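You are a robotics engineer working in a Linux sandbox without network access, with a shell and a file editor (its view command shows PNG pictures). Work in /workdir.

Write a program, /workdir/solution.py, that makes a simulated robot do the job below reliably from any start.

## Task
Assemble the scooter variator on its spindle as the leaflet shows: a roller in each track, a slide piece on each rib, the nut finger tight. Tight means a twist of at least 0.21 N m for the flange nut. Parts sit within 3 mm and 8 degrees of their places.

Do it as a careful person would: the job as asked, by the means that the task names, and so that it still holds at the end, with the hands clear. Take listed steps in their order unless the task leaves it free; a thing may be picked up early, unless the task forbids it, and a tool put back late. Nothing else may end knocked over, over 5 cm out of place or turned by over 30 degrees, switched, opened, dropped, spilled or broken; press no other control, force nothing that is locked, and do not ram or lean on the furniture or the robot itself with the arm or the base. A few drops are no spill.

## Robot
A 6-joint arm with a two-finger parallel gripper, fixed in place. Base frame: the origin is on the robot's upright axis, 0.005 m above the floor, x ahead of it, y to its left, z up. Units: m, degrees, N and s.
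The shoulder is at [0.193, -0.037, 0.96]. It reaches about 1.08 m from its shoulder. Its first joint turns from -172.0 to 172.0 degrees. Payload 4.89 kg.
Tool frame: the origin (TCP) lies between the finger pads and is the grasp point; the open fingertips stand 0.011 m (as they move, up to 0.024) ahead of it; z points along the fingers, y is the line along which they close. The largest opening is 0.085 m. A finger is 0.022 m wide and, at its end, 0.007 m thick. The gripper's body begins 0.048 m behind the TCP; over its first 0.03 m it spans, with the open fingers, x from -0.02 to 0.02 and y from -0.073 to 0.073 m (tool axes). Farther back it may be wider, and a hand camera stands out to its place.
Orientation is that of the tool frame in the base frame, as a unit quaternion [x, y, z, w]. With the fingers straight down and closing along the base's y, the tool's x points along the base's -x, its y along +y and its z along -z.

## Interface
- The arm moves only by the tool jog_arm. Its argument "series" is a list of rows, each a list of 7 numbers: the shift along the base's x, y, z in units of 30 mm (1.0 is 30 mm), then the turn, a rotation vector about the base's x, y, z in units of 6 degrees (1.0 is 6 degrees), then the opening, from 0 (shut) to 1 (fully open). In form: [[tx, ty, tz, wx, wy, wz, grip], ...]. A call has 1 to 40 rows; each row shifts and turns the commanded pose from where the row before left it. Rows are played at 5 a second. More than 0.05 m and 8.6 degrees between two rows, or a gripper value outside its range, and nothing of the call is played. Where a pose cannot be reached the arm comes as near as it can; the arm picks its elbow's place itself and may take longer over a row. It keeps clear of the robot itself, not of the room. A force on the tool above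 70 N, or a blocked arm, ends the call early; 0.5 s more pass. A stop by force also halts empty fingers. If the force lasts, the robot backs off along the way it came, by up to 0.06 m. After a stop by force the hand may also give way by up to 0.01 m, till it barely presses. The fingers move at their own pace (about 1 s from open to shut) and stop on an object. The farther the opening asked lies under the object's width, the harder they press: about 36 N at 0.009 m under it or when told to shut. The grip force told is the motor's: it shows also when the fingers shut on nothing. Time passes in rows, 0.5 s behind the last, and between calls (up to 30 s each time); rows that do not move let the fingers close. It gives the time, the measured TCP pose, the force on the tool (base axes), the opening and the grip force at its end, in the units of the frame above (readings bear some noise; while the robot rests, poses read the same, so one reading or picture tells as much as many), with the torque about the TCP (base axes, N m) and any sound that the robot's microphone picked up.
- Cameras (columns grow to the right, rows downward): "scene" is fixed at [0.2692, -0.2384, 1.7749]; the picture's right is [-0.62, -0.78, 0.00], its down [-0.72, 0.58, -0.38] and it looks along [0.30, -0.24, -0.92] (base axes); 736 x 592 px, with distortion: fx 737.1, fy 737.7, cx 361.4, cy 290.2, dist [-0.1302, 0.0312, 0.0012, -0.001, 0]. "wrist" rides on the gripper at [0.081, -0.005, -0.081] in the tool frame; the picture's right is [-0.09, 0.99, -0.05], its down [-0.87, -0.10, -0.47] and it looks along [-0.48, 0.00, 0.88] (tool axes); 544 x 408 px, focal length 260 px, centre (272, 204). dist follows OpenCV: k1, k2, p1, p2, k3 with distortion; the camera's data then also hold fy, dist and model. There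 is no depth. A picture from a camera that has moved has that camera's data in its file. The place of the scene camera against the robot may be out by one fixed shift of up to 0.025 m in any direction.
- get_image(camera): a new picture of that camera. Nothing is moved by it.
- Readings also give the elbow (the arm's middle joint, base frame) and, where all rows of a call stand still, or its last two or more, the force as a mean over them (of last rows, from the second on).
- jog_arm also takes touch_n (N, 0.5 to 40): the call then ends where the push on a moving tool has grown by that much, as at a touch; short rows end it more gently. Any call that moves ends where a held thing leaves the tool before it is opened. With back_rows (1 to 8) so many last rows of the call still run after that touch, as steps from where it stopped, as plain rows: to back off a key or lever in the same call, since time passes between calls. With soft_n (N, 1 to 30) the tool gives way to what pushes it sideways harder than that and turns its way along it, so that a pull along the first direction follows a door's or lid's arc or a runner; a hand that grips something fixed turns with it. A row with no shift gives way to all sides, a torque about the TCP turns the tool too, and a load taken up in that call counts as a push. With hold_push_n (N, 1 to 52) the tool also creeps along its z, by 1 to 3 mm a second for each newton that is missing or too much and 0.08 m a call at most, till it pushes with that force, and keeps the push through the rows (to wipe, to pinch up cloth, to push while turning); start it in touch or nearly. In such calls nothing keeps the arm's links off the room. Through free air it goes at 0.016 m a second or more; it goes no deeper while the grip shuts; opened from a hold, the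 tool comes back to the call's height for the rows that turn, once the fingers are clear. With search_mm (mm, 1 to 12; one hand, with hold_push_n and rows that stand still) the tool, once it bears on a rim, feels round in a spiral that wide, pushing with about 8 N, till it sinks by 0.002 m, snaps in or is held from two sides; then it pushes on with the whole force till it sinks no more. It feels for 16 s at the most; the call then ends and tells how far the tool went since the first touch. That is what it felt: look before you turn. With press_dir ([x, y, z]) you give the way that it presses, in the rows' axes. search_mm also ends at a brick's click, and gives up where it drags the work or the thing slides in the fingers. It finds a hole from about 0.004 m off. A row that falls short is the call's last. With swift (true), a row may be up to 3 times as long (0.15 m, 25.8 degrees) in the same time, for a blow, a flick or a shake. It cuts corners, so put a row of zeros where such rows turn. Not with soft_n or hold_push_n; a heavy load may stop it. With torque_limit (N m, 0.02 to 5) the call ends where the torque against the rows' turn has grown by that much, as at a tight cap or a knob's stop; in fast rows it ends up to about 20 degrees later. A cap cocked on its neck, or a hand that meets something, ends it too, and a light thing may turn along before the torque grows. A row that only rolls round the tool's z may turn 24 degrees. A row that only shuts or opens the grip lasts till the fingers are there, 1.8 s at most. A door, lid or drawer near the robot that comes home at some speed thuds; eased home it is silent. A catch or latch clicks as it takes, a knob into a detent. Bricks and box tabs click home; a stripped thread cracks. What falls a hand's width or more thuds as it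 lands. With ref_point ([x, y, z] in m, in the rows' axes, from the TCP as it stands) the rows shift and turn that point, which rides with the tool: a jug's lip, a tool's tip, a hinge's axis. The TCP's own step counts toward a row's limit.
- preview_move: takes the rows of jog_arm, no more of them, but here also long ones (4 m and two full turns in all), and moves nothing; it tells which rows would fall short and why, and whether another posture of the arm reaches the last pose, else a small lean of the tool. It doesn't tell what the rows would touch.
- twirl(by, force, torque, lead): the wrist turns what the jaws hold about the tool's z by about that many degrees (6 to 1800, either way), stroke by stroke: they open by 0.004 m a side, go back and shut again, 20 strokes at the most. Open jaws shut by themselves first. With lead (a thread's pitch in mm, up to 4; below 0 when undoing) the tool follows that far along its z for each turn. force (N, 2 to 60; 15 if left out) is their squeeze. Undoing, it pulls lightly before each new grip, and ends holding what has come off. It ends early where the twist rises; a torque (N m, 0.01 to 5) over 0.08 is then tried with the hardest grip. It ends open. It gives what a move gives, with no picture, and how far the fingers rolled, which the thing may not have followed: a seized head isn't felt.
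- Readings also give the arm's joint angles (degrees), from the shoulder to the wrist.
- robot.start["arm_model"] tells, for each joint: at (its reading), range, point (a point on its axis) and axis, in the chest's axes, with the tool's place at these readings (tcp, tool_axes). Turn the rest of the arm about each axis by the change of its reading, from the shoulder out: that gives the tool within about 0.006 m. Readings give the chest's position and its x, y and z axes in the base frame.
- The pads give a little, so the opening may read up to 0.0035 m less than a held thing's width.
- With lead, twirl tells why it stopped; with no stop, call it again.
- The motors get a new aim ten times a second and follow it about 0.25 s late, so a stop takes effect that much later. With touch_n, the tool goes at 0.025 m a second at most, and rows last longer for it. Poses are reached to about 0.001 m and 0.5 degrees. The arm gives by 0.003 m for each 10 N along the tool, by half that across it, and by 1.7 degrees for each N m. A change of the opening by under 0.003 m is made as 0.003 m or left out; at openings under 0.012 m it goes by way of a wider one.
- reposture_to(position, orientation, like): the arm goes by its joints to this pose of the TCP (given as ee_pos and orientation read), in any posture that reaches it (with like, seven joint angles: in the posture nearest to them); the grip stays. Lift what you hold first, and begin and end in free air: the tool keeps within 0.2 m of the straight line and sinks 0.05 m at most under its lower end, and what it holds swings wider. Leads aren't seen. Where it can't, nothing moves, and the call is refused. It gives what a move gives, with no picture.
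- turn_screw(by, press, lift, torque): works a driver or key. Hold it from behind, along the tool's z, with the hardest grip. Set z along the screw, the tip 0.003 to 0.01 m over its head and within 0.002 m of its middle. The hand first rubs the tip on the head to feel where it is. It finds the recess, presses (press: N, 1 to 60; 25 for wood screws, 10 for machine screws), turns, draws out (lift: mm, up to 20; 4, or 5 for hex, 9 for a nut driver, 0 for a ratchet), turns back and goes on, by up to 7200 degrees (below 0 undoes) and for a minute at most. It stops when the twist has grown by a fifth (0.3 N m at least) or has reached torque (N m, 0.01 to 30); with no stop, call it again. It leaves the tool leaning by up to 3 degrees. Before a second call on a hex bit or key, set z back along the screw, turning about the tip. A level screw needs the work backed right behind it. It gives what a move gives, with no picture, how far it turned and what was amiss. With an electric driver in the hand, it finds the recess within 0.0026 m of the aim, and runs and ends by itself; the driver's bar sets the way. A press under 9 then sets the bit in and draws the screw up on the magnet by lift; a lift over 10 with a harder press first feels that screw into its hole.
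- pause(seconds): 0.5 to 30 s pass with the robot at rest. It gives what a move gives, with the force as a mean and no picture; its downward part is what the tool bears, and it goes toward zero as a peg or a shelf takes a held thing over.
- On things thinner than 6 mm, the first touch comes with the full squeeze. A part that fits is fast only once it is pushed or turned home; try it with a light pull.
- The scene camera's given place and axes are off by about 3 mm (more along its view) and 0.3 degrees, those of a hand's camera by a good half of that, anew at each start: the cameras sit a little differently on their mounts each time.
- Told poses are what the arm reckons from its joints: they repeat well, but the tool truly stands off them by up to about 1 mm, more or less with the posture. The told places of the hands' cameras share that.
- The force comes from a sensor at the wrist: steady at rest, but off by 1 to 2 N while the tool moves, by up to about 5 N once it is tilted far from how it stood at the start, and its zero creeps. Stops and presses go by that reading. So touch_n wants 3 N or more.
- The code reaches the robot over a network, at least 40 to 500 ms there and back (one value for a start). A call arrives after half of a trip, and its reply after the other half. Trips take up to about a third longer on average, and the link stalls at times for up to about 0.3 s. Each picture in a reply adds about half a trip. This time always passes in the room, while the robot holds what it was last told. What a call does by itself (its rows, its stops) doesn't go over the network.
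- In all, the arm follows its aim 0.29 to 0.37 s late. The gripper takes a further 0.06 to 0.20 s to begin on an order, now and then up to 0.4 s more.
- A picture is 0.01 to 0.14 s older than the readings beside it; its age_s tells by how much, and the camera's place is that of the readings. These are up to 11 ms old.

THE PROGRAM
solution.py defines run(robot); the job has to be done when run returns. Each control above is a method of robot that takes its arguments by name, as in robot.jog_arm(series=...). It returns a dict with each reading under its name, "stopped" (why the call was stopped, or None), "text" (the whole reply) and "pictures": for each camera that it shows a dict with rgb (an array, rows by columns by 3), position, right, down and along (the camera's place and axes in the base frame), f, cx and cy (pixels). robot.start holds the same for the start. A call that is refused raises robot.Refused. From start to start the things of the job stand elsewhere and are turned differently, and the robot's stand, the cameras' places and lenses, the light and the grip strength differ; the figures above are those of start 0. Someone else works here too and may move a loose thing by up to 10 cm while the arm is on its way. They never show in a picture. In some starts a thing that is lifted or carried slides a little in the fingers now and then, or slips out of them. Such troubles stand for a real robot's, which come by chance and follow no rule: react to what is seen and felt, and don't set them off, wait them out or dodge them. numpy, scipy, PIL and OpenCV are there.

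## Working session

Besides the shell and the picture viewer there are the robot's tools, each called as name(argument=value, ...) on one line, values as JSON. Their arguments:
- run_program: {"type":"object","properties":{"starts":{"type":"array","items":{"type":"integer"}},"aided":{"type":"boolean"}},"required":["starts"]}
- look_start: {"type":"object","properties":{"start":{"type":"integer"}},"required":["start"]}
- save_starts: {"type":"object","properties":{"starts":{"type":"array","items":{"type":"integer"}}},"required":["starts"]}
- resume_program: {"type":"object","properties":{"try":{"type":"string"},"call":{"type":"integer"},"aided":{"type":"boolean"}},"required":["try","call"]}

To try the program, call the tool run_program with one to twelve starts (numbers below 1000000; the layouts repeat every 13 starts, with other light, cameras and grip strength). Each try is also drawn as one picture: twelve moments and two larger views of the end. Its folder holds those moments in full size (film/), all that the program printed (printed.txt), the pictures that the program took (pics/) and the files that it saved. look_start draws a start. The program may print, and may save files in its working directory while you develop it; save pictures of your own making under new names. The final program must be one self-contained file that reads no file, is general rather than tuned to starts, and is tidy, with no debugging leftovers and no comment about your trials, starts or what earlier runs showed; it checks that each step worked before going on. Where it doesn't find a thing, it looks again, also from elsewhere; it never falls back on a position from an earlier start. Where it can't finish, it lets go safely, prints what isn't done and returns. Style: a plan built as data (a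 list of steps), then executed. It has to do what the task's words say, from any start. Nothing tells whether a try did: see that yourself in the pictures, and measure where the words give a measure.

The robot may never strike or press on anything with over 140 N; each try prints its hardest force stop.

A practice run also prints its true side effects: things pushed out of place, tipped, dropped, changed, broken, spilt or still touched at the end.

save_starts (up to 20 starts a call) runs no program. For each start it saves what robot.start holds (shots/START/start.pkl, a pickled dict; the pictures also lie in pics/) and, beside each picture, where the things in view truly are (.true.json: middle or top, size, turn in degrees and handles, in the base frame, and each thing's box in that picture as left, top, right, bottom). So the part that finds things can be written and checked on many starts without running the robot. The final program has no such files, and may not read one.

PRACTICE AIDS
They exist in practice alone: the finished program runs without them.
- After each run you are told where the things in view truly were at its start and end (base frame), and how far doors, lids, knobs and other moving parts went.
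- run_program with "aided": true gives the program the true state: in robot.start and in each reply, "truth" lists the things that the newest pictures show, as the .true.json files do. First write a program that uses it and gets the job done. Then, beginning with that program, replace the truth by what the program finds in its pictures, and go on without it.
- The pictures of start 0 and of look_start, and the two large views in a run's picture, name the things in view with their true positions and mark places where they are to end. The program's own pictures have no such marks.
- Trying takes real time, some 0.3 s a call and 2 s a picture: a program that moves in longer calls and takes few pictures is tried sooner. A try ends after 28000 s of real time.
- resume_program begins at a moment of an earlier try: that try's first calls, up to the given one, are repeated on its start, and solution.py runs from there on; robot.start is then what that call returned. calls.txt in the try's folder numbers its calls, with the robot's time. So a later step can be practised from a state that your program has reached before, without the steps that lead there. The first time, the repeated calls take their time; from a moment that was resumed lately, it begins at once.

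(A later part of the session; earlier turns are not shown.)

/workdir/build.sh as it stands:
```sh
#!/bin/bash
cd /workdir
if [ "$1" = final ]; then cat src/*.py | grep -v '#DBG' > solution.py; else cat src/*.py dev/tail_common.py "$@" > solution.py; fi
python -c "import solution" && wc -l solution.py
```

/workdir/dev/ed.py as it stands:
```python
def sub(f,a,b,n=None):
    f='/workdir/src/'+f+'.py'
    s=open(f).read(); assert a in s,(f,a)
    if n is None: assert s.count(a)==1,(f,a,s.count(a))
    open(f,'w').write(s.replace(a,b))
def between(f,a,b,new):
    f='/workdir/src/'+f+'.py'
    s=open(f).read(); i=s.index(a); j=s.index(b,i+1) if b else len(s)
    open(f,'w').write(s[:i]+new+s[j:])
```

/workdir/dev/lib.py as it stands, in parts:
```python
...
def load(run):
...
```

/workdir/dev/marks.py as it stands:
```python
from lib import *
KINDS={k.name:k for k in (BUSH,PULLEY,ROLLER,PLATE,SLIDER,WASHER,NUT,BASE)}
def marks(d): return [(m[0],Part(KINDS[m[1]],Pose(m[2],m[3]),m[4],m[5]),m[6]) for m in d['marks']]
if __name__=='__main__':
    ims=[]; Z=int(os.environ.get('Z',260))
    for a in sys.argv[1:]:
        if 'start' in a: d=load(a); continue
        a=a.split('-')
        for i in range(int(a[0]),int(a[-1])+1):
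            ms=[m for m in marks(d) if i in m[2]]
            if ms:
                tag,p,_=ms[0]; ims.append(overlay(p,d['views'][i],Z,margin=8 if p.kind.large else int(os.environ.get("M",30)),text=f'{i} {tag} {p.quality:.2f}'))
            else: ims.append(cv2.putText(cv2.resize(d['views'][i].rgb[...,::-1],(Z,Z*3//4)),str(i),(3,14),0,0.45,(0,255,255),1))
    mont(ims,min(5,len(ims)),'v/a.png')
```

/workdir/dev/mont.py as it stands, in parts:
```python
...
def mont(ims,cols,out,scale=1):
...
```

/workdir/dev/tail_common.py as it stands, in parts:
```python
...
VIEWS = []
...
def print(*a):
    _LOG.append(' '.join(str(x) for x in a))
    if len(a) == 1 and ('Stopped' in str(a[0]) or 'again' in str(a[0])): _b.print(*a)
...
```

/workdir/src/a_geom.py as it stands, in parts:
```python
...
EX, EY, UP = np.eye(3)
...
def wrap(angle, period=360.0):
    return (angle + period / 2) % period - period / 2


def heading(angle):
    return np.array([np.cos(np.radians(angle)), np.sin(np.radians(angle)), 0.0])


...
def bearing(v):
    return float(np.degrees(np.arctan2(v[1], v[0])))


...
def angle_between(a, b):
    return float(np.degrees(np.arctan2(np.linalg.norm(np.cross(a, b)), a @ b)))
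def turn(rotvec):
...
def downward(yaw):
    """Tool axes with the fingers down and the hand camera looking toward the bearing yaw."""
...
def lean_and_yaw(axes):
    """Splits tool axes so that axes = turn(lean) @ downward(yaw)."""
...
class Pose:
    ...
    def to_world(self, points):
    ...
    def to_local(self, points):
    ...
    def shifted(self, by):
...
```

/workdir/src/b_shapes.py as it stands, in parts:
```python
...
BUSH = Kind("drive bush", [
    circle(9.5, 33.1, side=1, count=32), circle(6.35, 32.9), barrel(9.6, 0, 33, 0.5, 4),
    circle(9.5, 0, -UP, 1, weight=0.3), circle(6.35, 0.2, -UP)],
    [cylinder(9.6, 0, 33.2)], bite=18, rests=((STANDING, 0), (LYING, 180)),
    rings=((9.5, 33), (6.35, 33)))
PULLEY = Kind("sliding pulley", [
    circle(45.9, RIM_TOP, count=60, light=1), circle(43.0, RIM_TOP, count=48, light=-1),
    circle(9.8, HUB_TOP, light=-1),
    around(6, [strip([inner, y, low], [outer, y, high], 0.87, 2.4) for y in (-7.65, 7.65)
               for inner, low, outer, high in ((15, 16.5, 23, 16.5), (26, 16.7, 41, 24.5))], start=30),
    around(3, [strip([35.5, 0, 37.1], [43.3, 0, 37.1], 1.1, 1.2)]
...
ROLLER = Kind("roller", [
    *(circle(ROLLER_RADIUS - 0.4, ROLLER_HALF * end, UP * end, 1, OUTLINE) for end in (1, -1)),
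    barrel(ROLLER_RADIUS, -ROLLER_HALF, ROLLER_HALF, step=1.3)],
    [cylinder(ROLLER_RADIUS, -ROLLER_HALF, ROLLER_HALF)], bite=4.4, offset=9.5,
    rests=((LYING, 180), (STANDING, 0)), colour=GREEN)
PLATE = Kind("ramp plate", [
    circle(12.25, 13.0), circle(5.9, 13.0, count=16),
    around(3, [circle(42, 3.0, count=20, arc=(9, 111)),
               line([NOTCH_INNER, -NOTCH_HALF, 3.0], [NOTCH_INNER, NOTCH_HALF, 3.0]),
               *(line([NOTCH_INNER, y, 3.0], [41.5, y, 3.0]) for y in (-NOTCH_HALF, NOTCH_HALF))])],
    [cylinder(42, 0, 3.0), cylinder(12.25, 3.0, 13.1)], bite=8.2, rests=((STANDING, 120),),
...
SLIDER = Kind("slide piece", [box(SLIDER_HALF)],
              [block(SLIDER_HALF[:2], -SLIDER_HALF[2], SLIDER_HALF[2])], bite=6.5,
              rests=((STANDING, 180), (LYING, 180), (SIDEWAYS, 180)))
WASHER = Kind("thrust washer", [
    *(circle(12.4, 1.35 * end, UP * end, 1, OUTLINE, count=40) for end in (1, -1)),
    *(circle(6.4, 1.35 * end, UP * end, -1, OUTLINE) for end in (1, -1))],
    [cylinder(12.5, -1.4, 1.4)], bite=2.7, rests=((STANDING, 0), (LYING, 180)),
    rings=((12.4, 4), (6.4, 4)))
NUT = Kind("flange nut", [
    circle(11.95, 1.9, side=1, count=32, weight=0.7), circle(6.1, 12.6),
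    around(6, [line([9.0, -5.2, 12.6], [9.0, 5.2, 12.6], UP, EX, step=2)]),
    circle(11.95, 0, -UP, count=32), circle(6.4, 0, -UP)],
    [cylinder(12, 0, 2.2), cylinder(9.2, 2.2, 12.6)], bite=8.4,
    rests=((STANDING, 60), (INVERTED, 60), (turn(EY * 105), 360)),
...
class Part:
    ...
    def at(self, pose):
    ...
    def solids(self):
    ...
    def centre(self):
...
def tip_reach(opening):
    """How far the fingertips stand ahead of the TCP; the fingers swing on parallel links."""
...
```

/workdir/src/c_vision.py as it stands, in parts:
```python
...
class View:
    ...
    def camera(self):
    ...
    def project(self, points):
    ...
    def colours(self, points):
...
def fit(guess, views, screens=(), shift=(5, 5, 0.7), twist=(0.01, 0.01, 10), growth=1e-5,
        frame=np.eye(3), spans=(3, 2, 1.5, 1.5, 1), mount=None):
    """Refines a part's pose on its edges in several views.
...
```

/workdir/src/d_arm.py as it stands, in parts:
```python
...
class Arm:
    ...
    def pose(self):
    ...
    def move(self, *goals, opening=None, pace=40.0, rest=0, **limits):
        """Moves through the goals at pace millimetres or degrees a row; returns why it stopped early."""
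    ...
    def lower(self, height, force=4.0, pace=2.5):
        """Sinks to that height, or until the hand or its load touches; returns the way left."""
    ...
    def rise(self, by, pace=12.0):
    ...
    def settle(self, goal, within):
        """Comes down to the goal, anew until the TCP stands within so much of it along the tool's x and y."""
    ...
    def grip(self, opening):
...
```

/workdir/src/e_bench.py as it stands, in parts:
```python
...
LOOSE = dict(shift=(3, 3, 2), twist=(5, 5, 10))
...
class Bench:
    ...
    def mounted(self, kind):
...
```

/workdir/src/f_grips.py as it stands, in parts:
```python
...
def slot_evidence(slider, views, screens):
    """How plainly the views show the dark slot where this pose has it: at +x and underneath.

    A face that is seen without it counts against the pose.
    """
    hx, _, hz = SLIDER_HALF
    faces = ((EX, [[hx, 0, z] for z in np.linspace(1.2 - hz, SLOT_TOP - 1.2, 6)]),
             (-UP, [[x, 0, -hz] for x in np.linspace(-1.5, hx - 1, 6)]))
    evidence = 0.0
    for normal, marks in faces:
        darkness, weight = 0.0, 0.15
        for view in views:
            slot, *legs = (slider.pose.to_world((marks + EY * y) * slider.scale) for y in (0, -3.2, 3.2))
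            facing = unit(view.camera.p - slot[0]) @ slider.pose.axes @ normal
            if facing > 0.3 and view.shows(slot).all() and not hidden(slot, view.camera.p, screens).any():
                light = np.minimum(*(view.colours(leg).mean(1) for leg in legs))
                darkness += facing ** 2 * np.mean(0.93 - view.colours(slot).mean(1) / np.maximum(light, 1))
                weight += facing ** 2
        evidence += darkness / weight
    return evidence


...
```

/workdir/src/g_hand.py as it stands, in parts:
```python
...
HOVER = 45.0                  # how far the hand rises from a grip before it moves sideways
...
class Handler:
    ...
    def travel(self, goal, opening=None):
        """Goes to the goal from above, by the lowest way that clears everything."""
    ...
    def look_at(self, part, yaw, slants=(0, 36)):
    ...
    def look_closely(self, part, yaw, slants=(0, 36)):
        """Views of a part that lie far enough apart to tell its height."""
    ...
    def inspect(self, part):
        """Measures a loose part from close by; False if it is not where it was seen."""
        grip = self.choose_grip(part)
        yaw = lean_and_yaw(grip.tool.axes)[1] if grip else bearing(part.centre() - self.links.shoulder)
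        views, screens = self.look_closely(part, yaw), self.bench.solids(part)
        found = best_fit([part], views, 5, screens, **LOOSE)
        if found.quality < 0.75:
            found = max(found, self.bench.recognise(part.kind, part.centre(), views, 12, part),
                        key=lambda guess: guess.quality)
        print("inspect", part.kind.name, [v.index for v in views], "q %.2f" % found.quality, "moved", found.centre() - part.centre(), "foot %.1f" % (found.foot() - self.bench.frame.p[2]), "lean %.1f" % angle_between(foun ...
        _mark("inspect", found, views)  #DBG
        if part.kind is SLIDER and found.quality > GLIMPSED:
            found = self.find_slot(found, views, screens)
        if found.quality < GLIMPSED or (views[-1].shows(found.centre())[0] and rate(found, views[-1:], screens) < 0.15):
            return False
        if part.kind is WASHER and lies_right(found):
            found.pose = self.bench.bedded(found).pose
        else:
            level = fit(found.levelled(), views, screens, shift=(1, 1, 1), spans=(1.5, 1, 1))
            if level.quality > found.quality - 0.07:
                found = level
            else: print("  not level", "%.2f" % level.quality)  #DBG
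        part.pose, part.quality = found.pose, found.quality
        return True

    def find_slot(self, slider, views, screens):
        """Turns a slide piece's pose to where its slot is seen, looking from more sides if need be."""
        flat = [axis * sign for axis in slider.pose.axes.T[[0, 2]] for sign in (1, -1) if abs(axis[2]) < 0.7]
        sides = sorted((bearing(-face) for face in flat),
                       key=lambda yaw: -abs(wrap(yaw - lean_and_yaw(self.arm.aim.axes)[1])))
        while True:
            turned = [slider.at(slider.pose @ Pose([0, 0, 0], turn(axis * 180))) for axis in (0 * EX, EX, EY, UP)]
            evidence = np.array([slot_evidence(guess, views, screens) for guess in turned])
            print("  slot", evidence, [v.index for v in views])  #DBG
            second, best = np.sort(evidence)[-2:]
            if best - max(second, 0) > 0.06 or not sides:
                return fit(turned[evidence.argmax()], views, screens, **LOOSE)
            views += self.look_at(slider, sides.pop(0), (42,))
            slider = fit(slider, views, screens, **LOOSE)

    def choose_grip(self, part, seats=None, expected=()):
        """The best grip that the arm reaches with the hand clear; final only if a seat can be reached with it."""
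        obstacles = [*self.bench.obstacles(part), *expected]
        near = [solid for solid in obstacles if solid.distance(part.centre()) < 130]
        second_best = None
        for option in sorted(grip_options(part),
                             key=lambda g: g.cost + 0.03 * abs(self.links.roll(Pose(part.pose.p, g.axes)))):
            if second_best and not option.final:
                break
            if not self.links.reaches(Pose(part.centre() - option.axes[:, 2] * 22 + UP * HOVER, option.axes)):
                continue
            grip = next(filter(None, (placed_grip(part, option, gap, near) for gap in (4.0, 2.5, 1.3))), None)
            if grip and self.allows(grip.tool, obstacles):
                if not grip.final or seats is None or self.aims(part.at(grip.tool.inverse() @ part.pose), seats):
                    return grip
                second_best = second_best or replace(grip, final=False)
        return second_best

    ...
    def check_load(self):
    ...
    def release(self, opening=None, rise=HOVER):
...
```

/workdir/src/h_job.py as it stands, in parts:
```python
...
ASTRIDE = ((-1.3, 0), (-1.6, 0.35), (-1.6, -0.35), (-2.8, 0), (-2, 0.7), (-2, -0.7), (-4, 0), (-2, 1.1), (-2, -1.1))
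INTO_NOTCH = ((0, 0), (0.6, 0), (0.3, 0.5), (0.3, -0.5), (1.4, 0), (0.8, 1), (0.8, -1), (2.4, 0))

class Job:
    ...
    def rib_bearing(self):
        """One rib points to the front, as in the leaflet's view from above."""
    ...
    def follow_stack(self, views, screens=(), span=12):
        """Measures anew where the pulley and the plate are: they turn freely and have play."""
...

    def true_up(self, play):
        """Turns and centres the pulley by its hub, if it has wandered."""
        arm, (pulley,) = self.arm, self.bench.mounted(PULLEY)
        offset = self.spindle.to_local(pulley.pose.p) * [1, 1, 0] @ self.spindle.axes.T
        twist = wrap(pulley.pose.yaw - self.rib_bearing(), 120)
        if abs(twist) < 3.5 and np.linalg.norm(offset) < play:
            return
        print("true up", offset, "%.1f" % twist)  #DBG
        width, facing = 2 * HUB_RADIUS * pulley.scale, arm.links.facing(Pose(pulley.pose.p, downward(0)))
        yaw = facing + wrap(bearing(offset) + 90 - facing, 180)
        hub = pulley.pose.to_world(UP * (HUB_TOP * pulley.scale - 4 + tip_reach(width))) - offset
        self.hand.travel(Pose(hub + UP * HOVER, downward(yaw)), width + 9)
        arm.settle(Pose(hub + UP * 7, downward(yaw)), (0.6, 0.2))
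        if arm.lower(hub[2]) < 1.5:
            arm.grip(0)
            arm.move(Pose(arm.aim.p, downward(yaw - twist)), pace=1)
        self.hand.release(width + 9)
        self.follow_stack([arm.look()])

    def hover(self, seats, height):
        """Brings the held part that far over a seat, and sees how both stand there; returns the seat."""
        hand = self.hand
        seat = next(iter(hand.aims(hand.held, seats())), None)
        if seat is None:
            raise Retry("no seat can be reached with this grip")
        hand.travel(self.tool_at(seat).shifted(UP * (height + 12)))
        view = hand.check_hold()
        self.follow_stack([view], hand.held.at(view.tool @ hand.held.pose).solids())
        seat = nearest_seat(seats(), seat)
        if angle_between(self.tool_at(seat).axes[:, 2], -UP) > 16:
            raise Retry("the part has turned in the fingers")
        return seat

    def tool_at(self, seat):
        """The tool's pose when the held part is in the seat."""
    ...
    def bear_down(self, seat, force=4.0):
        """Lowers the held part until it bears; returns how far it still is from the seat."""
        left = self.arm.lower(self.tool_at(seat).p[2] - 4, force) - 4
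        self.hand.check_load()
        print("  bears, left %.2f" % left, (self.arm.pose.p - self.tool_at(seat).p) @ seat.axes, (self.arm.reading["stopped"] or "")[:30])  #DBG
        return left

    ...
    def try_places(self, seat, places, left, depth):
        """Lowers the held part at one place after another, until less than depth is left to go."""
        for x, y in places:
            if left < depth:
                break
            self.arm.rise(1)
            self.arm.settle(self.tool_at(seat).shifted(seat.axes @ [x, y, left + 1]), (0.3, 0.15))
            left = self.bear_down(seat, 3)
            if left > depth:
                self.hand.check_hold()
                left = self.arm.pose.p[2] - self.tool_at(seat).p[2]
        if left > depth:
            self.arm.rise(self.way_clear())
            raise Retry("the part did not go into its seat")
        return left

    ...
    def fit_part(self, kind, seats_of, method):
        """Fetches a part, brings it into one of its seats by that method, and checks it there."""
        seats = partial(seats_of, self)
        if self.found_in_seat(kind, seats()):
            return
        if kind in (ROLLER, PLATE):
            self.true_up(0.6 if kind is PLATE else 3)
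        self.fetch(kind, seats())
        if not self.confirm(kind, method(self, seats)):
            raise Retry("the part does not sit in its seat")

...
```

```bash
cd /workdir && sed -n '/slide piece 2 onto/,$p' runs/018_start22/log.txt | grep -E "inspect slide|slot|pick slide|set down|  left" | cut -c1-135 | sed 's/moved.*foot/foot/; s/before.*//' | head -60
```

```text
inspect slide piece [81, 82] q 0.81 foot -0.4 lean 0.5 tilt 0
  slot [ 0.   -0.06 -0.01  0.49] [81, 82]
pick slide piece final True lean [ 0. -0.  0.] roll 67 open 17.9 tips 9.5
  left 0.7 width 9.5 view 83 q 0.44 
inspect slide piece [87, 88] q 0.87 foot 0.4 lean 2.4 tilt 2
  slot [ 0.   -0.06 -0.06  0.  ] [87, 88]
  slot [ 0.   -0.05 -0.05 -0.03] [87, 88, 89]
  slot [ 0.    0.01 -0.05 -0.02] [87, 88, 89, 90]
pick slide piece final False lean [43. 21.  0.] roll -5 open 19.8 tips 3.6
  left -0.0 width 12.0 view 91 q 0.84 
  set down [  45.   -135.      4.93] left 0.1 lean [-31. -16.   0.] drop 2.3
inspect slide piece [92, 93] q 0.84 foot -1.2 lean 5.1 tilt 85
  slot [-0.06  0.    0.   -0.06] [92, 93]
  slot [-0.06 -0.08 -0.08 -0.06] [92, 93, 94]
  slot [-0.06 -0.09 -0.18 -0.21] [92, 93, 94, 95]
  slot [-0.17 -0.42 -0.22 -0.23] [92, 93, 94, 95, 96]
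  slot [-0.2  -0.41 -0.21 -0.26] [92, 93, 94, 95, 96, 97]
pick slide piece final False lean [43. 22.  0.] roll -2 open 19.8 tips 1.2
  left -0.1 width 11.5 view 98 q 0.50 
  set down [  45.   -135.      8.22] left 0.1 lean [-31. -16.   0.] drop 4.1
inspect slide piece [99, 100] q 0.50 foot -2.3 lean 8.9 tilt 82
  slot [-0.05  0.   -0.06 -0.17] [99, 100]
  slot [-0.05 -0.11 -0.19 -0.17] [99, 100, 101]
  slot [-0.08 -0.11 -0.21 -0.22] [99, 100, 101, 102]
inspect slide piece [109, 110] q 0.82 foot -0.3 lean 2.3 tilt 88
  slot [-0.11  0.    0.   -0.11] [109, 110]
  slot [-0.11 -0.13 -0.13 -0.11] [109, 110, 111]
  slot [-0.1  -0.13 -0.23 -0.22] [109, 110, 111, 112]
  slot [-0.63 -0.33 -0.25 -0.25] [109, 110, 111, 112, 113]
  slot [-0.69 -0.33 -0.23 -0.27] [109, 110, 111, 112, 113, 114]
pick slide piece final False lean [-31. -17.   0.] roll -2 open 19.8 tips 1.1
  left 0.4 width 11.5 view 115 q 0.64 
  set down [  45.   -135.      8.22] left 0.4 lean [42. 23.  0.] drop 4.9
inspect slide piece [116, 117] q 0.83 foot -0.3 lean 1.8 tilt 2
  slot [-0.08  0.09  0.38  0.  ] [116, 117]
pick slide piece final False lean [41. 26.  0.] roll 2 open 19.8 tips 1.6
  left -0.4 width 11.5 view 118 q 0.78 
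  set down [  45.   -135.      4.93] left 0.1 lean [-30. -18.   0.] drop 2.3
inspect slide piece [119, 120] q 0.85 foot -0.7 lean 4.7 tilt 86
  slot [-0.15  0.    0.   -0.13] [119, 120]
  slot [-0.18 -0.11 -0.1  -0.14] [119, 120, 121]
  slot [-1.05 -0.38 -0.09 -0.17] [119, 120, 121, 122]
  slot [-1.03 -0.38 -0.2  -0.28] [119, 120, 121, 122, 123]
  slot [-1.04 -0.38 -0.19 -0.28] [119, 120, 121, 122, 123, 124]
pick slide piece final False lean [-30. -18.   0.] roll 2 open 19.8 tips 1.0
  left -0.2 width 11.5 view 125 q 0.62 
  set down [  45.   -135.      8.22] left 0.3 lean [41. 25.  0.] drop 4.0
inspect slide piece [126, 127] q 0.83 foot -0.6 lean 2.4 tilt 2
  slot [ 0.    0.16  0.21 -0.02] [126, 127]
  slot [-0.09  0.09  0.25 -0.02] [126, 127, 128]
pick slide piece final False lean [42. 23.  0.] roll -1 open 19.8 tips 1.7
  left 0.9 width 11.5 view 129 q 0.80 
  set down [  45.   -135.      4.93] left 0.5 lean [-31. -17.   0.] drop 3.0
inspect slide piece [130, 131] q 0.88 foot 0.4 lean 2.0 tilt 88
  slot [-0.2   0.    0.   -0.16] [130, 131]
  slot [-0.21 -0.11 -0.11 -0.17] [130, 131, 132]
  slot [-0.79 -0.25 -0.11 -0.22] [130, 131, 132, 133]
  slot [-0.77 -0.25 -0.22 -0.34] [130, 131, 132, 133, 134]
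  slot [-0.71 -0.25 -0.23 -0.31] [130, 131, 132, 133, 134, 135]
pick slide piece final False lean [-31. -17.   0.] roll -1 open 19.8 tips 1.6
```

```bash
cd /workdir && sed -n '/slide piece 1 onto/,/thrust/p' runs/018_start23/log.txt | grep -E "slot|notch|bears|again|confirm|^     " | cut -c1-60 | sed 's/stopped.*//' | paste -sd' ' | sed 's/  */ /g; s/bears, left//g' | fold -w 220
```

```text
slide piece 1 onto a rib: the part slipped out of the finger plate [ 0.51 -0.04] -4.2 q 0.79 pulley [ 0.4 -0.12] -0.9 q 0.70 slot [ 0. -0.06 -0.1 -0.06] [93, 94] slot [ 0.54 -0.03 -0.1 -0.06] [93, 94, 95] plate [0.26 0.1
 ] -4.5 q 0.79 pulley [ 0.32 -0.14] -1.0 q 0.81 notch off [ 0.18 -2.42]  5.38 [-1.16 0.04 5.38]  5.38 [-0.36 -2.33 5.38]  6.68 [ 0.84 -2.5 6.68]  5.88 [-0.02 -1.71 5.88]  5.58 [ 0.15 -3.01 5.58]  6.68 [ 1.29 -2.26 6.68] 
 7.08 [ 1.29 -1.22 7.08]  5.28 [ 0.5 -3.12 5.28]  6.58 [ 1.9 -2.92 6.58] slide piece 1 onto a rib: the part did not go into its seat; plate [ 0.1 -0.48] -8.1 q 0.79 pulley [-0.49 0.37] -4.9 q 0.71 slot [ 0. -0.07 -0.1 -0
.05] [112, 113] slot [ 0.59 -0.02 -0.1 -0.05] [112, 113, 114] plate [ 0.16 -0.57] -8.3 q 0.73 pulley [-0.41 0.26] -5.3 q 0.71 notch off [-0.91 -1.53]  5.62 [-1.4 -0.31 5.62]  5.42 [-0.68 -1.64 5.42]  5.52 [-0.27 -1.59 5.
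52]  5.42 [-0.56 -0.84 5.42]  5.22 [-0.87 -1.71 5.22]  6.12 [ 0.19 -1.42 6.12]  6.02 [-0.18 -0.7 6.02]  5.32 [-0.33 -2.58 5.32]  6.12 [ 0.73 -1.43 6.12] slide piece 1 onto a rib: the part did not go into its seat; plate 
[ 0.1 -0.71] -9.8 q 0.76 pulley [-0.74 0.28] -6.8 q 0.71 slot [ 0. -0.08 -0.17 -0.07] [131, 132] slot [ 0.59 -0.03 -0.16 -0.06] [131, 132, 133] plate [ 0.13 -0.53] -10.0 q 0.70 pulley [-0.75 0.53] -7.2 q 0.70 notch off [
-1.3 -1.45]  5.62 [-1.34 -0.29 5.62]  5.32 [-1.09 -1.16 5.32]  5.22 [-0.62 -1.51 5.22]  0.62 [-0.74 -0.69 0.62] plate [ 0.44 -0.22] -8.8 q 0.73 pulley [-0.1 0.55] -8.2 q 0.76 confirm OK piece [138, 139] q 0.89 [ 0.36 -0.
99 0.4 ] le slot [ 0.44 0.01 -0.06 0. ] [140, 141] plate [ 0.31 -0.06] -8.7 q 0.86 pulley [-0.54 0.66] -7.9 q 0.69 notch off [ 0.48 -1.4 ]  6.37 [-0.79 0.4 6.37]  0.17 [ 0.19 -1.46 0.17] plate [ 0.03 -0.49] -9.4 q 0.81 p
ulley [-0.48 0.35] -9.8 q 0.75 confirm OK piece [144, 145] q 0.68 [-0.99 -1.7 0.41] le slot [ 0. -0.07 -0.06 0.45] [146, 147] plate [-0.3 -1.06] -9.0 q 0.68 pulley [-0.36 0.57] -9.7 q 0.61 notch off [1.54 0.71]  5.54 [-1
.55 0.42 5.54]  6.24 [1.57 0.45 6.24]  7.94 [1.7 0.84 7.94]  8.74 [1.84 1.33 8.74]  8.44 [ 1.72 -0.07 8.44]  8.64 [2.91 0.83 8.64]  8.54 [2.06 1.51 8.54]  8.54 [2.24 0.09 8.54]  8.84 [4.13 1.03 8.84] slide piece 3 onto a
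 rib: the part did not go into its seat; plate [0.15 0.19] -9.5 q 0.75 pulley [-0.11 0.13] -9.6 q 0.67 slot [ 0. -0.08 -0. 0.56] [164, 165, 166, 167] plate [-0.18 -0.5 ] -9.6 q 0.63 pulley [-0.37 0.38] -9.9 q 0.67 notch 
off [0.79 0.48]  0.37 [-1.28 0.28 0.37] plate [-0.13 0.38] -9.3 q 0.69 pulley [-0.34 0.2 ] -9.4 q 0.61 confirm OK piece [170, 171] q 0.90 [ 0.88 -0.17 0.28] le
```

```bash
cd /workdir && cat > dev/t_notch.py <<'E'
import re,glob,sys
for f in sorted(sum((glob.glob(f'/workdir/runs/{r}*/log.txt') for r in sys.argv[1:]),[])):
    out=[]; on=False
    for l in open(f):
        if 'notch off' in l: on=True; out.append('\n    N'+' '.join('%.1f'%float(x) for x in l[l.index('[')+1:l.index(']')].split())+':')
        elif on and 'bears' in l: out.append('(%.1f %.1f %.1f)'%tuple(map(float,l[l.index('[')+1:l.index(']')].split())))
        elif 'confirm' in l or 'again' in l: on=False
    if out: print(f.split('/')[3],' '.join(out).replace('\n   ',' |')[:330])
E
python dev/t_notch.py 014 017 018; M=14 Z=260 python dev/marks.py 018_start22 87-90 92-97 110-114
```

```text
014_start12  | N-0.2 -0.2: (-1.6 0.1 6.8) (0.3 -0.6 0.5)  | N0.6 -0.3: (-1.9 -0.1 6.1) (0.6 -0.3 1.1)  | N0.9 0.5: (-1.7 0.1 5.9) (1.4 0.4 0.5)
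014_start5  | N-0.1 -0.1: (-1.5 -0.2 5.0) (-0.1 0.2 0.2)  | N1.0 0.3: (-1.8 0.1 5.3) (0.3 0.2 2.2)  | N0.6 0.8: (-1.8 0.5 5.3) (0.8 0.9 0.3)
014_start8  | N0.2 0.3: (-1.3 0.0 1.0)  | N1.4 0.8: (-1.5 -0.0 5.9) (1.4 0.6 0.9)  | N1.6 0.4: (-1.8 -0.1 4.4) (0.7 0.3 -0.7)
017_start14  | N0.1 -0.8: (-1.5 -0.2 5.5) (0.1 -0.6 0.8)  | N1.4 0.1: (-1.4 0.1 5.3) (1.3 0.3 0.7)  | N0.8 0.1: (-1.7 -0.2 5.3) (0.8 -0.3 0.4)
017_start15  | N1.1 -0.2: (-1.8 0.1 6.2) (1.0 -0.5 1.0)  | N1.1 -0.1: (-1.5 0.2 6.3) (1.2 -0.2 1.0)  | N0.2 -0.5: (-1.8 -0.1 5.9) (0.4 0.0 0.8)
017_start17  | N-0.6 -0.4: (-1.6 0.1 1.7)  | N1.1 -0.2: (-1.6 0.1 6.1) (1.2 -0.6 1.3)  | N1.7 -0.4: (-1.3 -0.3 6.9) (1.4 -0.3 1.8)
017_start21  | N-0.5 0.1: (-1.8 -0.2 0.4)  | N1.6 0.6: (-1.0 -0.0 8.7) (-1.6 0.3 8.8) (-1.5 -0.5 8.9) (-2.8 0.1 8.8) (-1.8 0.7 8.9) (-2.3 -0.1 8.6) (-3.9 -0.4 8.7) (-2.4 1.0 8.8) (-2.3 -0.8 8.6)  | N0.2 -0.1: (-0.7 -0.1 0.6)  | N1.5 0.1: (-1.5 0.5 5.3) (1.3 -0.1 0.2)
018_start13  | N0.0 0.5: (-1.6 -0.3 5.5) (0.3 0.2 0.4)  | N1.0 0.4: (-1.3 0.3 5.7) (1.1 0.3 0.6)  | N0.3 -0.1: (-1.4 -0.1 5.4) (0.4 0.1 5.1) (0.8 -0.4 0.7)
018_start16  | N1.1 -0.8: (-1.2 0.0 6.5) (0.8 -0.8 1.2)  | N0.6 -0.8: (-1.3 -0.4 5.8) (0.5 -0.8 0.9)  | N1.5 -0.8: (-2.2 0.5 6.0) (1.5 -0.6 0.7)
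018_start18  | N-0.3 0.6: (-1.1 0.0 1.2)  | N0.2 -0.7: (-2.2 0.3 6.2) (-0.3 -0.4 6.1) (0.6 -1.1 6.1) (0.5 0.1 6.4) (0.2 -1.4 1.4)  | N0.9 -0.5: (-1.3 -0.3 6.2) (0.5 -0.5 1.5)
018_start19  | N0.5 -0.8: (-1.6 0.1 6.6) (0.9 -0.6 1.6)  | N0.8 0.1: (-1.6 0.1 5.6) (1.0 -0.2 0.6)  | N1.2 0.5: (-1.9 -0.2 5.7) (0.8 0.8 0.6)
018_start20  | N-0.2 -0.9: (-1.6 0.2 5.7) (-0.3 -0.9 0.9)  | N0.4 0.7: (-1.6 -0.3 6.2) (0.3 0.7 0.7)  | N0.6 0.8: (-1.6 0.3 5.7) (0.6 0.6 0.5)
018_start22  | N1.2 0.4: (-1.3 0.3 6.1) (1.4 0.1 0.7)  | N0.7 0.5: (-1.1 -0.1 5.8) (1.3 0.4 0.3)
018_start23  | N0.2 -2.4: (-1.2 0.0 5.4) (-0.4 -2.3 5.4) (0.8 -2.5 6.7) (-0.0 -1.7 5.9) (0.1 -3.0 5.6) (1.3 -2.3 6.7) (1.3 -1.2 7.1) (0.5 -3.1 5.3) (1.9 -2.9 6.6)  | N-0.9 -1.5: (-1.4 -0.3 5.6) (-0.7 -1.6 5.4) (-0.3 -1.6 5.5) (-0.6 -0.8 5.4) (-0.9 -1.7 5.2) (0.2 -1.4 6.1) (-0.2 -0.7 6.0) (-0.3 -2.6 5.3) (0.7 -1.4 6.1)  | N-1.3 -1.4: (-1.3 -
018_start24  | N0.8 0.9: (-1.3 -0.2 5.5) (0.9 1.3 0.6)  | N0.8 -0.5: (-1.9 0.1 5.2) (1.0 -0.5 0.2)  | N0.5 -0.7: (-1.7 0.2 5.5) (0.5 -1.1 0.5)
```

View /workdir/v/a.png

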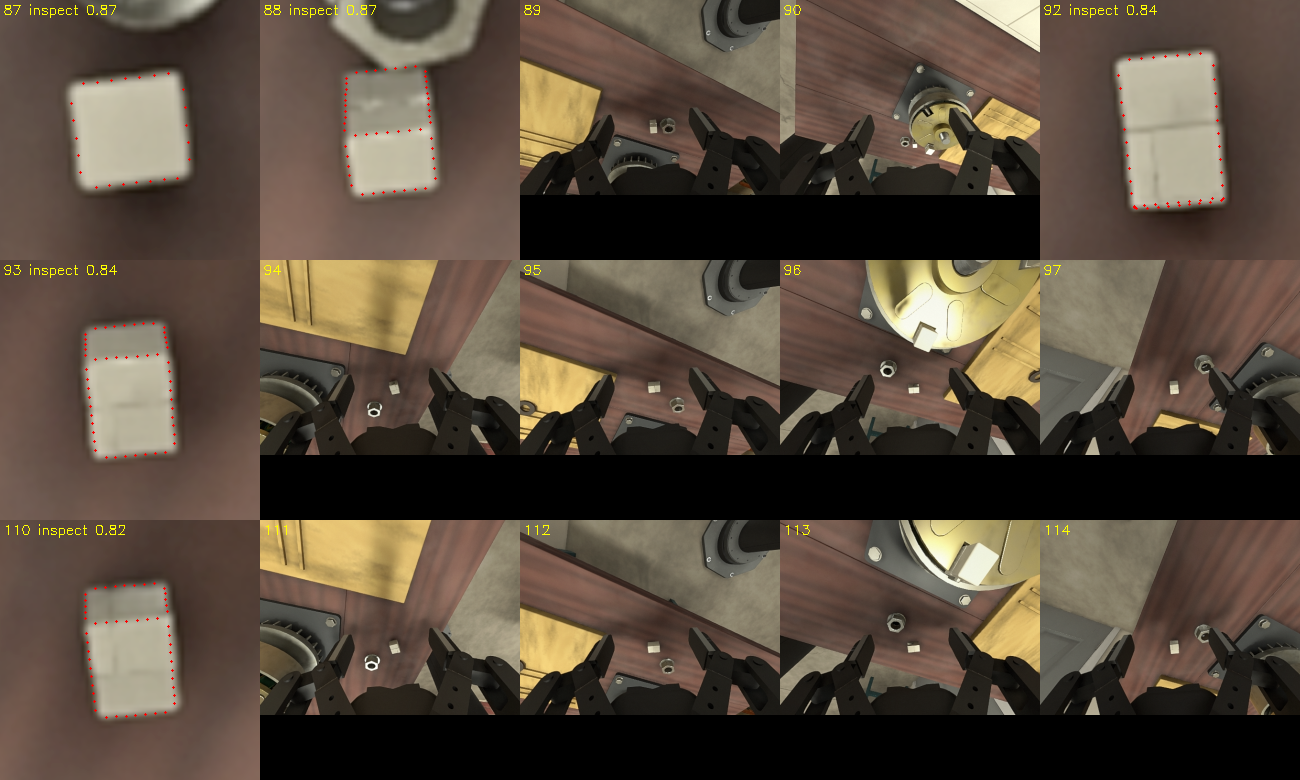

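```bash
cd /workdir/dev && cat > t_zoom.py <<'E'
from marks import *
ims=[]
for a in sys.argv[1:]:
    if 'start' in a: d=load(a); ms=marks(d); continue
    a=a.split('-')
    for i in range(int(a[0]),int(a[-1])+1):
        p=[m for m in ms if m[2][0]<=i][-1][1]; v=d['views'][i]; c=v.project(p.centre()); Z=int(os.environ.get('Z',220)); h=int(os.environ.get('M',24)); z=Z/2/h
        im=cv2.warpAffine(np.ascontiguousarray(v.rgb[...,::-1]),np.array([[z,0,(h-c[0])*z],[0,z,(h-c[1])*z]]),(Z,Z),flags=cv2.INTER_CUBIC)
        ims.append(cv2.putText(im,'%d sl%.0f d%.0f'%(i,angle_between(v.camera.p-p.centre(),UP),np.linalg.norm(v.camera.p-p.centre())),(3,14),0,0.45,(0,255,255),1))
mont(ims,min(6,len(ims)),'/workdir/v/a.png')
E
python t_zoom.py 018_start22 92-97 109-114 116-117 126-128 90
```

```text
(no output)
```

View /workdir/v/a.png

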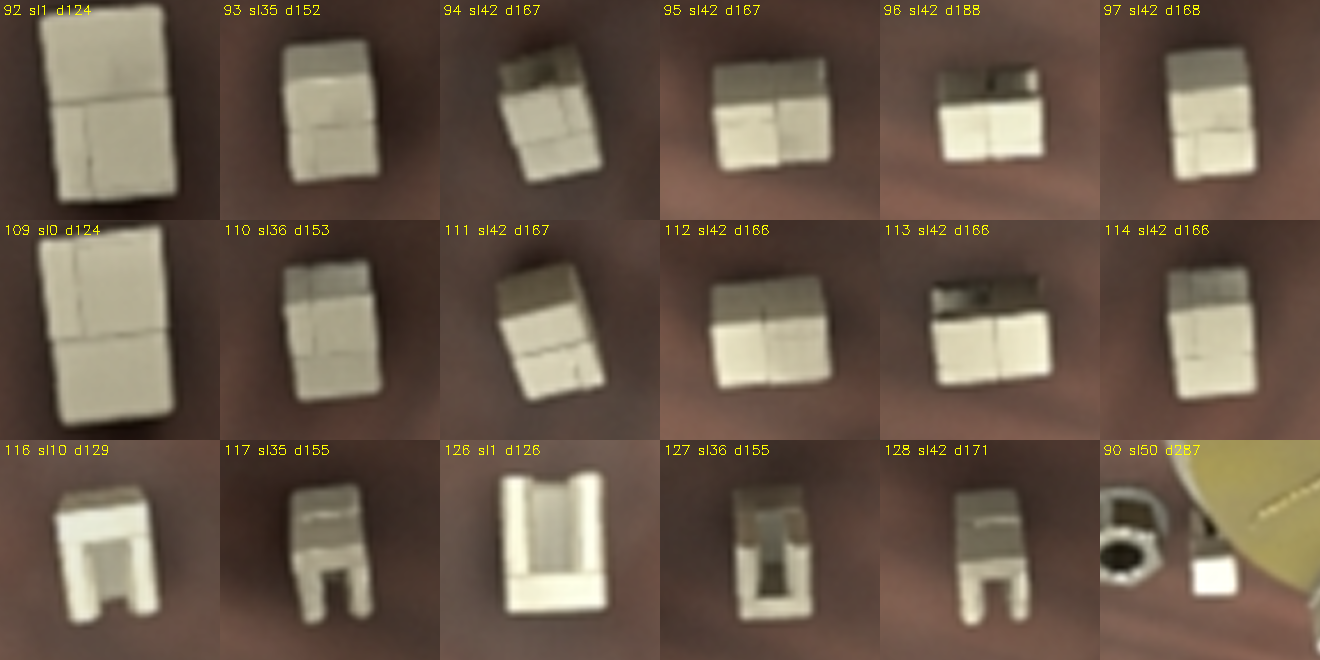

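```bash
cd /workdir && grep -B8 -A5 "width .* for" runs/018_start13/log.txt | cut -c1-140; cd dev && python - <<'E'
from marks import *
for run,lo,hi in (('017_start22',22,60),('018_start13',55,90)):
    d=load(run); fr=Pose(d['base'].pose.p,turn(UP*d['base'].pose.yaw))
    print([(m[2][0],fr.to_local(m[1].centre()).round().astype(int).tolist()) for m in marks(d) if m[0]=='inspect' and m[1].kind is ROLLER and lo<m[2][0]<hi])
E
```

```text
     pulley [0.52 0.44] 0.8 q 0.72
stock [] 7 of 7
inspect roller [64, 65] q 0.71 moved [-0.  -0.4 -0.1] foot 55.3 lean 2.4 tilt 92
pick roller final False lean [ -3. -20.   0.] roll 39 open 20.9 tips 64.0
  left 1.1 width 12.7 view 66 q 0.23 before [ 9.41  0.31 27.34] after [ 8.15  0.01 27.8 ] dyaw -0.1
  set down [-30.   105.     7.49] left 1.0 lean [ 15. -13.   0.] drop 0.2
inspect roller [67, 68] q 0.84 moved [-1.47  0.95  1.42] foot 1.1 lean 3.4 tilt 87
pick roller final True lean [-0. -0.  0.] roll -83 open 20.5 tips 12.1
  width 0.0 for 12.5, left 0.5
roller 6 into a track: the fingers did not close on the part as planned; trying again
     pulley [0.19 0.57] 0.8 q 0.73
stock [] 7 of 7
inspect roller [75, 76, 77] q 0.91 moved [ 0.01 -0.11  0.08] foot 0.5 lean 1.2 tilt 91
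pick roller final True lean [0. 0. 0.] roll -84 open 20.5 tips 11.3
[(28, [46, -116, 8]), (36, [33, -196, 8]), (42, [-203, 32, 10]), (48, [-43, -161, 8]), (54, [147, -74, 17])]
[(64, [-2, 24, 63]), (67, [-29, 103, 9]), (75, [-30, 107, 8])]
```

```bash
cd /workdir/dev && python - <<'E'
from ed import *
sub('f_grips','np.mean(0.93 - view.colours(slot).mean(1) / np.maximum(light, 1))','(0.88 - min(1, np.mean(view.colours(slot).mean(1) / (light + 1))))')
between('g_hand','    def find_slot','    def choose_grip','''    def find_slot(self, slider, before, views, screens):
        """Turns a slide piece's pose to where its slot is seen, looking from more sides if need be.

        Lying on its side it shows no slot; then it counts as turned the way it was before.
        """
        flat = [axis * sign for axis in slider.pose.axes.T[[0, 2]] for sign in (1, -1) if abs(axis[2]) < 0.7]
        sides = sorted((bearing(-face) for face in flat),
                       key=lambda yaw: -abs(wrap(yaw - lean_and_yaw(self.arm.aim.axes)[1])))
        while True:
            turned = [slider.at(slider.pose @ Pose([0, 0, 0], turn(axis * 180))) for axis in (0 * EX, EX, EY, UP)]
            evidence = np.array([0.005 * np.sum(guess.pose.axes * before.axes) for guess in turned])
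            if len(flat) < 4:
                evidence += [slot_evidence(guess, views, screens) for guess in turned]
            print("  slot", evidence, [v.index for v in views])  #DBG
            second, best = np.sort(evidence)[-2:]
            if best - second > 0.09 or len(sides) in (0, 4):
                return fit(turned[evidence.argmax()], views, screens, **LOOSE)
            views += self.look_at(slider, sides.pop(0), (42,))
            slider = fit(slider, views, screens, **LOOSE)

''')
sub('g_hand','self.find_slot(found, views, screens)','self.find_slot(found, part.pose, views, screens)')
between('h_job','    def true_up','    def hover','''    def true_up(self, kind, yaw, slack, play):
        """Turns the pulley or the plate by its hub to within slack of yaw, and centres it within play."""
        arm, (part,) = self.arm, self.bench.mounted(kind)
        width, facing = 2 * part.solids()[-1].radius, arm.links.facing(Pose(part.pose.p, downward(0)))
        for _ in range(2):
            offset = self.spindle.to_local(part.pose.p) * [1, 1, 0] @ self.spindle.axes.T
            twist = wrap(part.pose.yaw - yaw, 120)
            if abs(twist) < slack and np.linalg.norm(offset) < play:
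                return
            print("true up", kind.name, offset, "%.1f" % twist)  #DBG
            axes = downward(facing + wrap(bearing(offset) + 90 - facing, 180))
            hub = part.pose.to_world(UP * (kind.high * part.scale - 4 + tip_reach(width))) - offset
            self.hand.travel(Pose(hub + UP * HOVER, axes), width + 9)
            arm.settle(Pose(hub + UP * 7, axes), (0.6, 0.2))
            if arm.lower(hub[2]) < 1.5:
                arm.grip(0)
                turned = Pose(arm.aim.p, turn(-UP * twist) @ axes)
                arm.move(arm.aim.shifted(UP), turned.shifted(UP), turned, pace=1)
            self.hand.release(width + 9)
            self.follow_stack(self.hand.look_closely(part, lean_and_yaw(axes)[1], (30, 0)))
            play += 0.5

''')
sub('h_job','''            self.true_up(0.6 if kind is PLATE else 3)
''','''            self.true_up(PULLEY, self.rib_bearing(), 3.5, 0.6 if kind is PLATE else 3)
        if kind is SLIDER and not self.bench.mounted(SLIDER):
            self.true_up(PLATE, self.bench.mounted(PULLEY)[0].pose.yaw, 1.4, 1.5)
''')
sub('h_job','INTO_NOTCH = ((0, 0), (0.6, 0), (0.3, 0.5), (0.3, -0.5), (1.4, 0), (0.8, 1), (0.8, -1), (2.4, 0))',
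 'INTO_NOTCH = ((0, 0), (-0.8, 0), (0.6, 0), (-0.3, 0.6), (-0.3, -0.6), (-1.6, 0), (0.3, 1.1), (0.3, -1.1), (1.4, 0))')
sub('h_job','''        for x, y in places:
            if left < depth:
                break
            self.arm.rise(1)
            self.arm.settle(self.tool_at(seat).shifted(seat.axes @ [x, y, left + 1]), (0.3, 0.15))''','''        height = left + 1
        for x, y in places:
            if left < depth:
                break
            self.arm.rise(1)
            self.arm.settle(self.tool_at(seat).shifted(seat.axes @ [x, y, height]), (0.3, 0.15))''')
E
cd .. && ./build.sh && grep -h -A3 "^true up" runs/01[78]*/log.txt | grep -E "true up|^     pul" | paste -sd' ' | sed 's/  */ /g' | fold -w 200 | head -12;  grep -h -B2 "confirm OK  plate" runs/01[78]*/log.txt | grep "^     " | awk '{print $(NF-2)}' | paste - - | paste -sd'|'
```

```text
1963 solution.py
true up [-0.94 0.11 0. ] 3.9 pulley [ 0.19 -0.02] 0.4 q 0.82 true up [ 0.77 -0.52 -0. ] 4.9 pulley [-0.56 -0.06] 0.7 q 0.77 true up [0.2 0.48 0. ] 5.7 pulley [-0.2 0.66] -2.5 q 0.72 true up [ 0.73 -0.
12 0. ] -4.1 pulley [-0.35 0.03] -0.2 q 0.77 pulley [-0.1 0.17] -0.1 q 0.62 true up [-0.28 -0.42 0. ] 5.1 pulley [-0.64 -0.18] 0.1 q 0.78 true up [-0.29 0.76 -0. ] 6.2 pulley [-0.52 0.73] -0.4 q 0.83 
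true up [-0.29 -0.3 0. ] -4.6 pulley [0.58 0.49] 0.1 q 0.78 true up [ 0.27 0.05 -0. ] -4.8 pulley [ 0.29 -0.17] -0.1 q 0.78 true up [-0.39 0.15 0. ] 4.6 pulley [-0.37 -0.51] 0.9 q 0.78 true up [ 0.2 0
.09 -0. ] -4.7 pulley [0.15 0. ] -0.2 q 0.73 true up [-0.4 -0.15 0. ] 4.6 pulley [ 1.1 -0.24] -0.4 q 0.79 true up [0.06 0.45 0. ] -3.5 pulley [-0.1 -0.03] 0.1 q 0.76 true up [-0.85 -0.22 -0. ] 0.7 pul
ley [0.06 0.1 ] 0.1 q 0.77 true up [-0.52 -0.43 -0. ] 4.1 pulley [ 0.27 -0.09] 0.1 q 0.74 true up [0.36 0.61 0. ] -2.2 pulley [0.18 0.21] 0.1 q 0.75 true up [ 0.27 0.07 -0. ] 5.5 pulley [-0.26 -0.71] 
0.0 q 0.76 true up [-0.31 -0.42 0. ] -4.1 pulley [ 0.24 -0.17] -0.8 q 0.77 true up [-0.14 0.5 0. ] -4.7 pulley [ 0.54 -1.21] -0.5 q 0.78 true up [-0.55 -0.21 0. ] -4.1 pulley [-0.41 -0.15] -0.2 q 0.74
 true up [-0.13 0.75 0. ] 0.9 pulley [-0.01 -0.28] -0.1 q 0.74
1.5	-1.0|0.5	-3.2|3.3	-0.0|-0.4	0.0|0.3	0.1|-0.6	0.3
```

```bash
cd /workdir && cat > dev/tail_drop.py <<'E'
_hover = Job.hover; _DROPPED = set(); _RNG = []
def _dropping_hover(self, seats, height):
    seat = _hover(self, seats, height); arm = self.arm
    if not _RNG: _RNG.append(np.random.default_rng(int(self.bench.scale * 1e6)))
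    rng = _RNG[0]; n = len(self.bench.fitted)
    if n not in _DROPPED:
        _DROPPED.add(n)
        if rng.random() < DROP.get(self.hand.held.kind, 0):
            out = heading(bearing(seat.p - self.spindle.p) + rng.normal() * 35) * rng.choice([0, 4, 8, 14])
            arm.move(arm.aim.shifted(out + UP * 6)); 
            print('DROP again', self.hand.held.kind.name, out.round(), len(VIEWS))
            asked = arm.asked_opening; arm.grip(arm.opening + 5); arm.grip(asked); self.hand.check_load()
    return seat
Job.hover = _dropping_hover
DROP = {BUSH: .25, PULLEY: .25, ROLLER: .4, PLATE: .4, SLIDER: .4, WASHER: .6, NUT: .7}
E
./build.sh dev/tail_drop.py
```

```text
1978 solution.py
```

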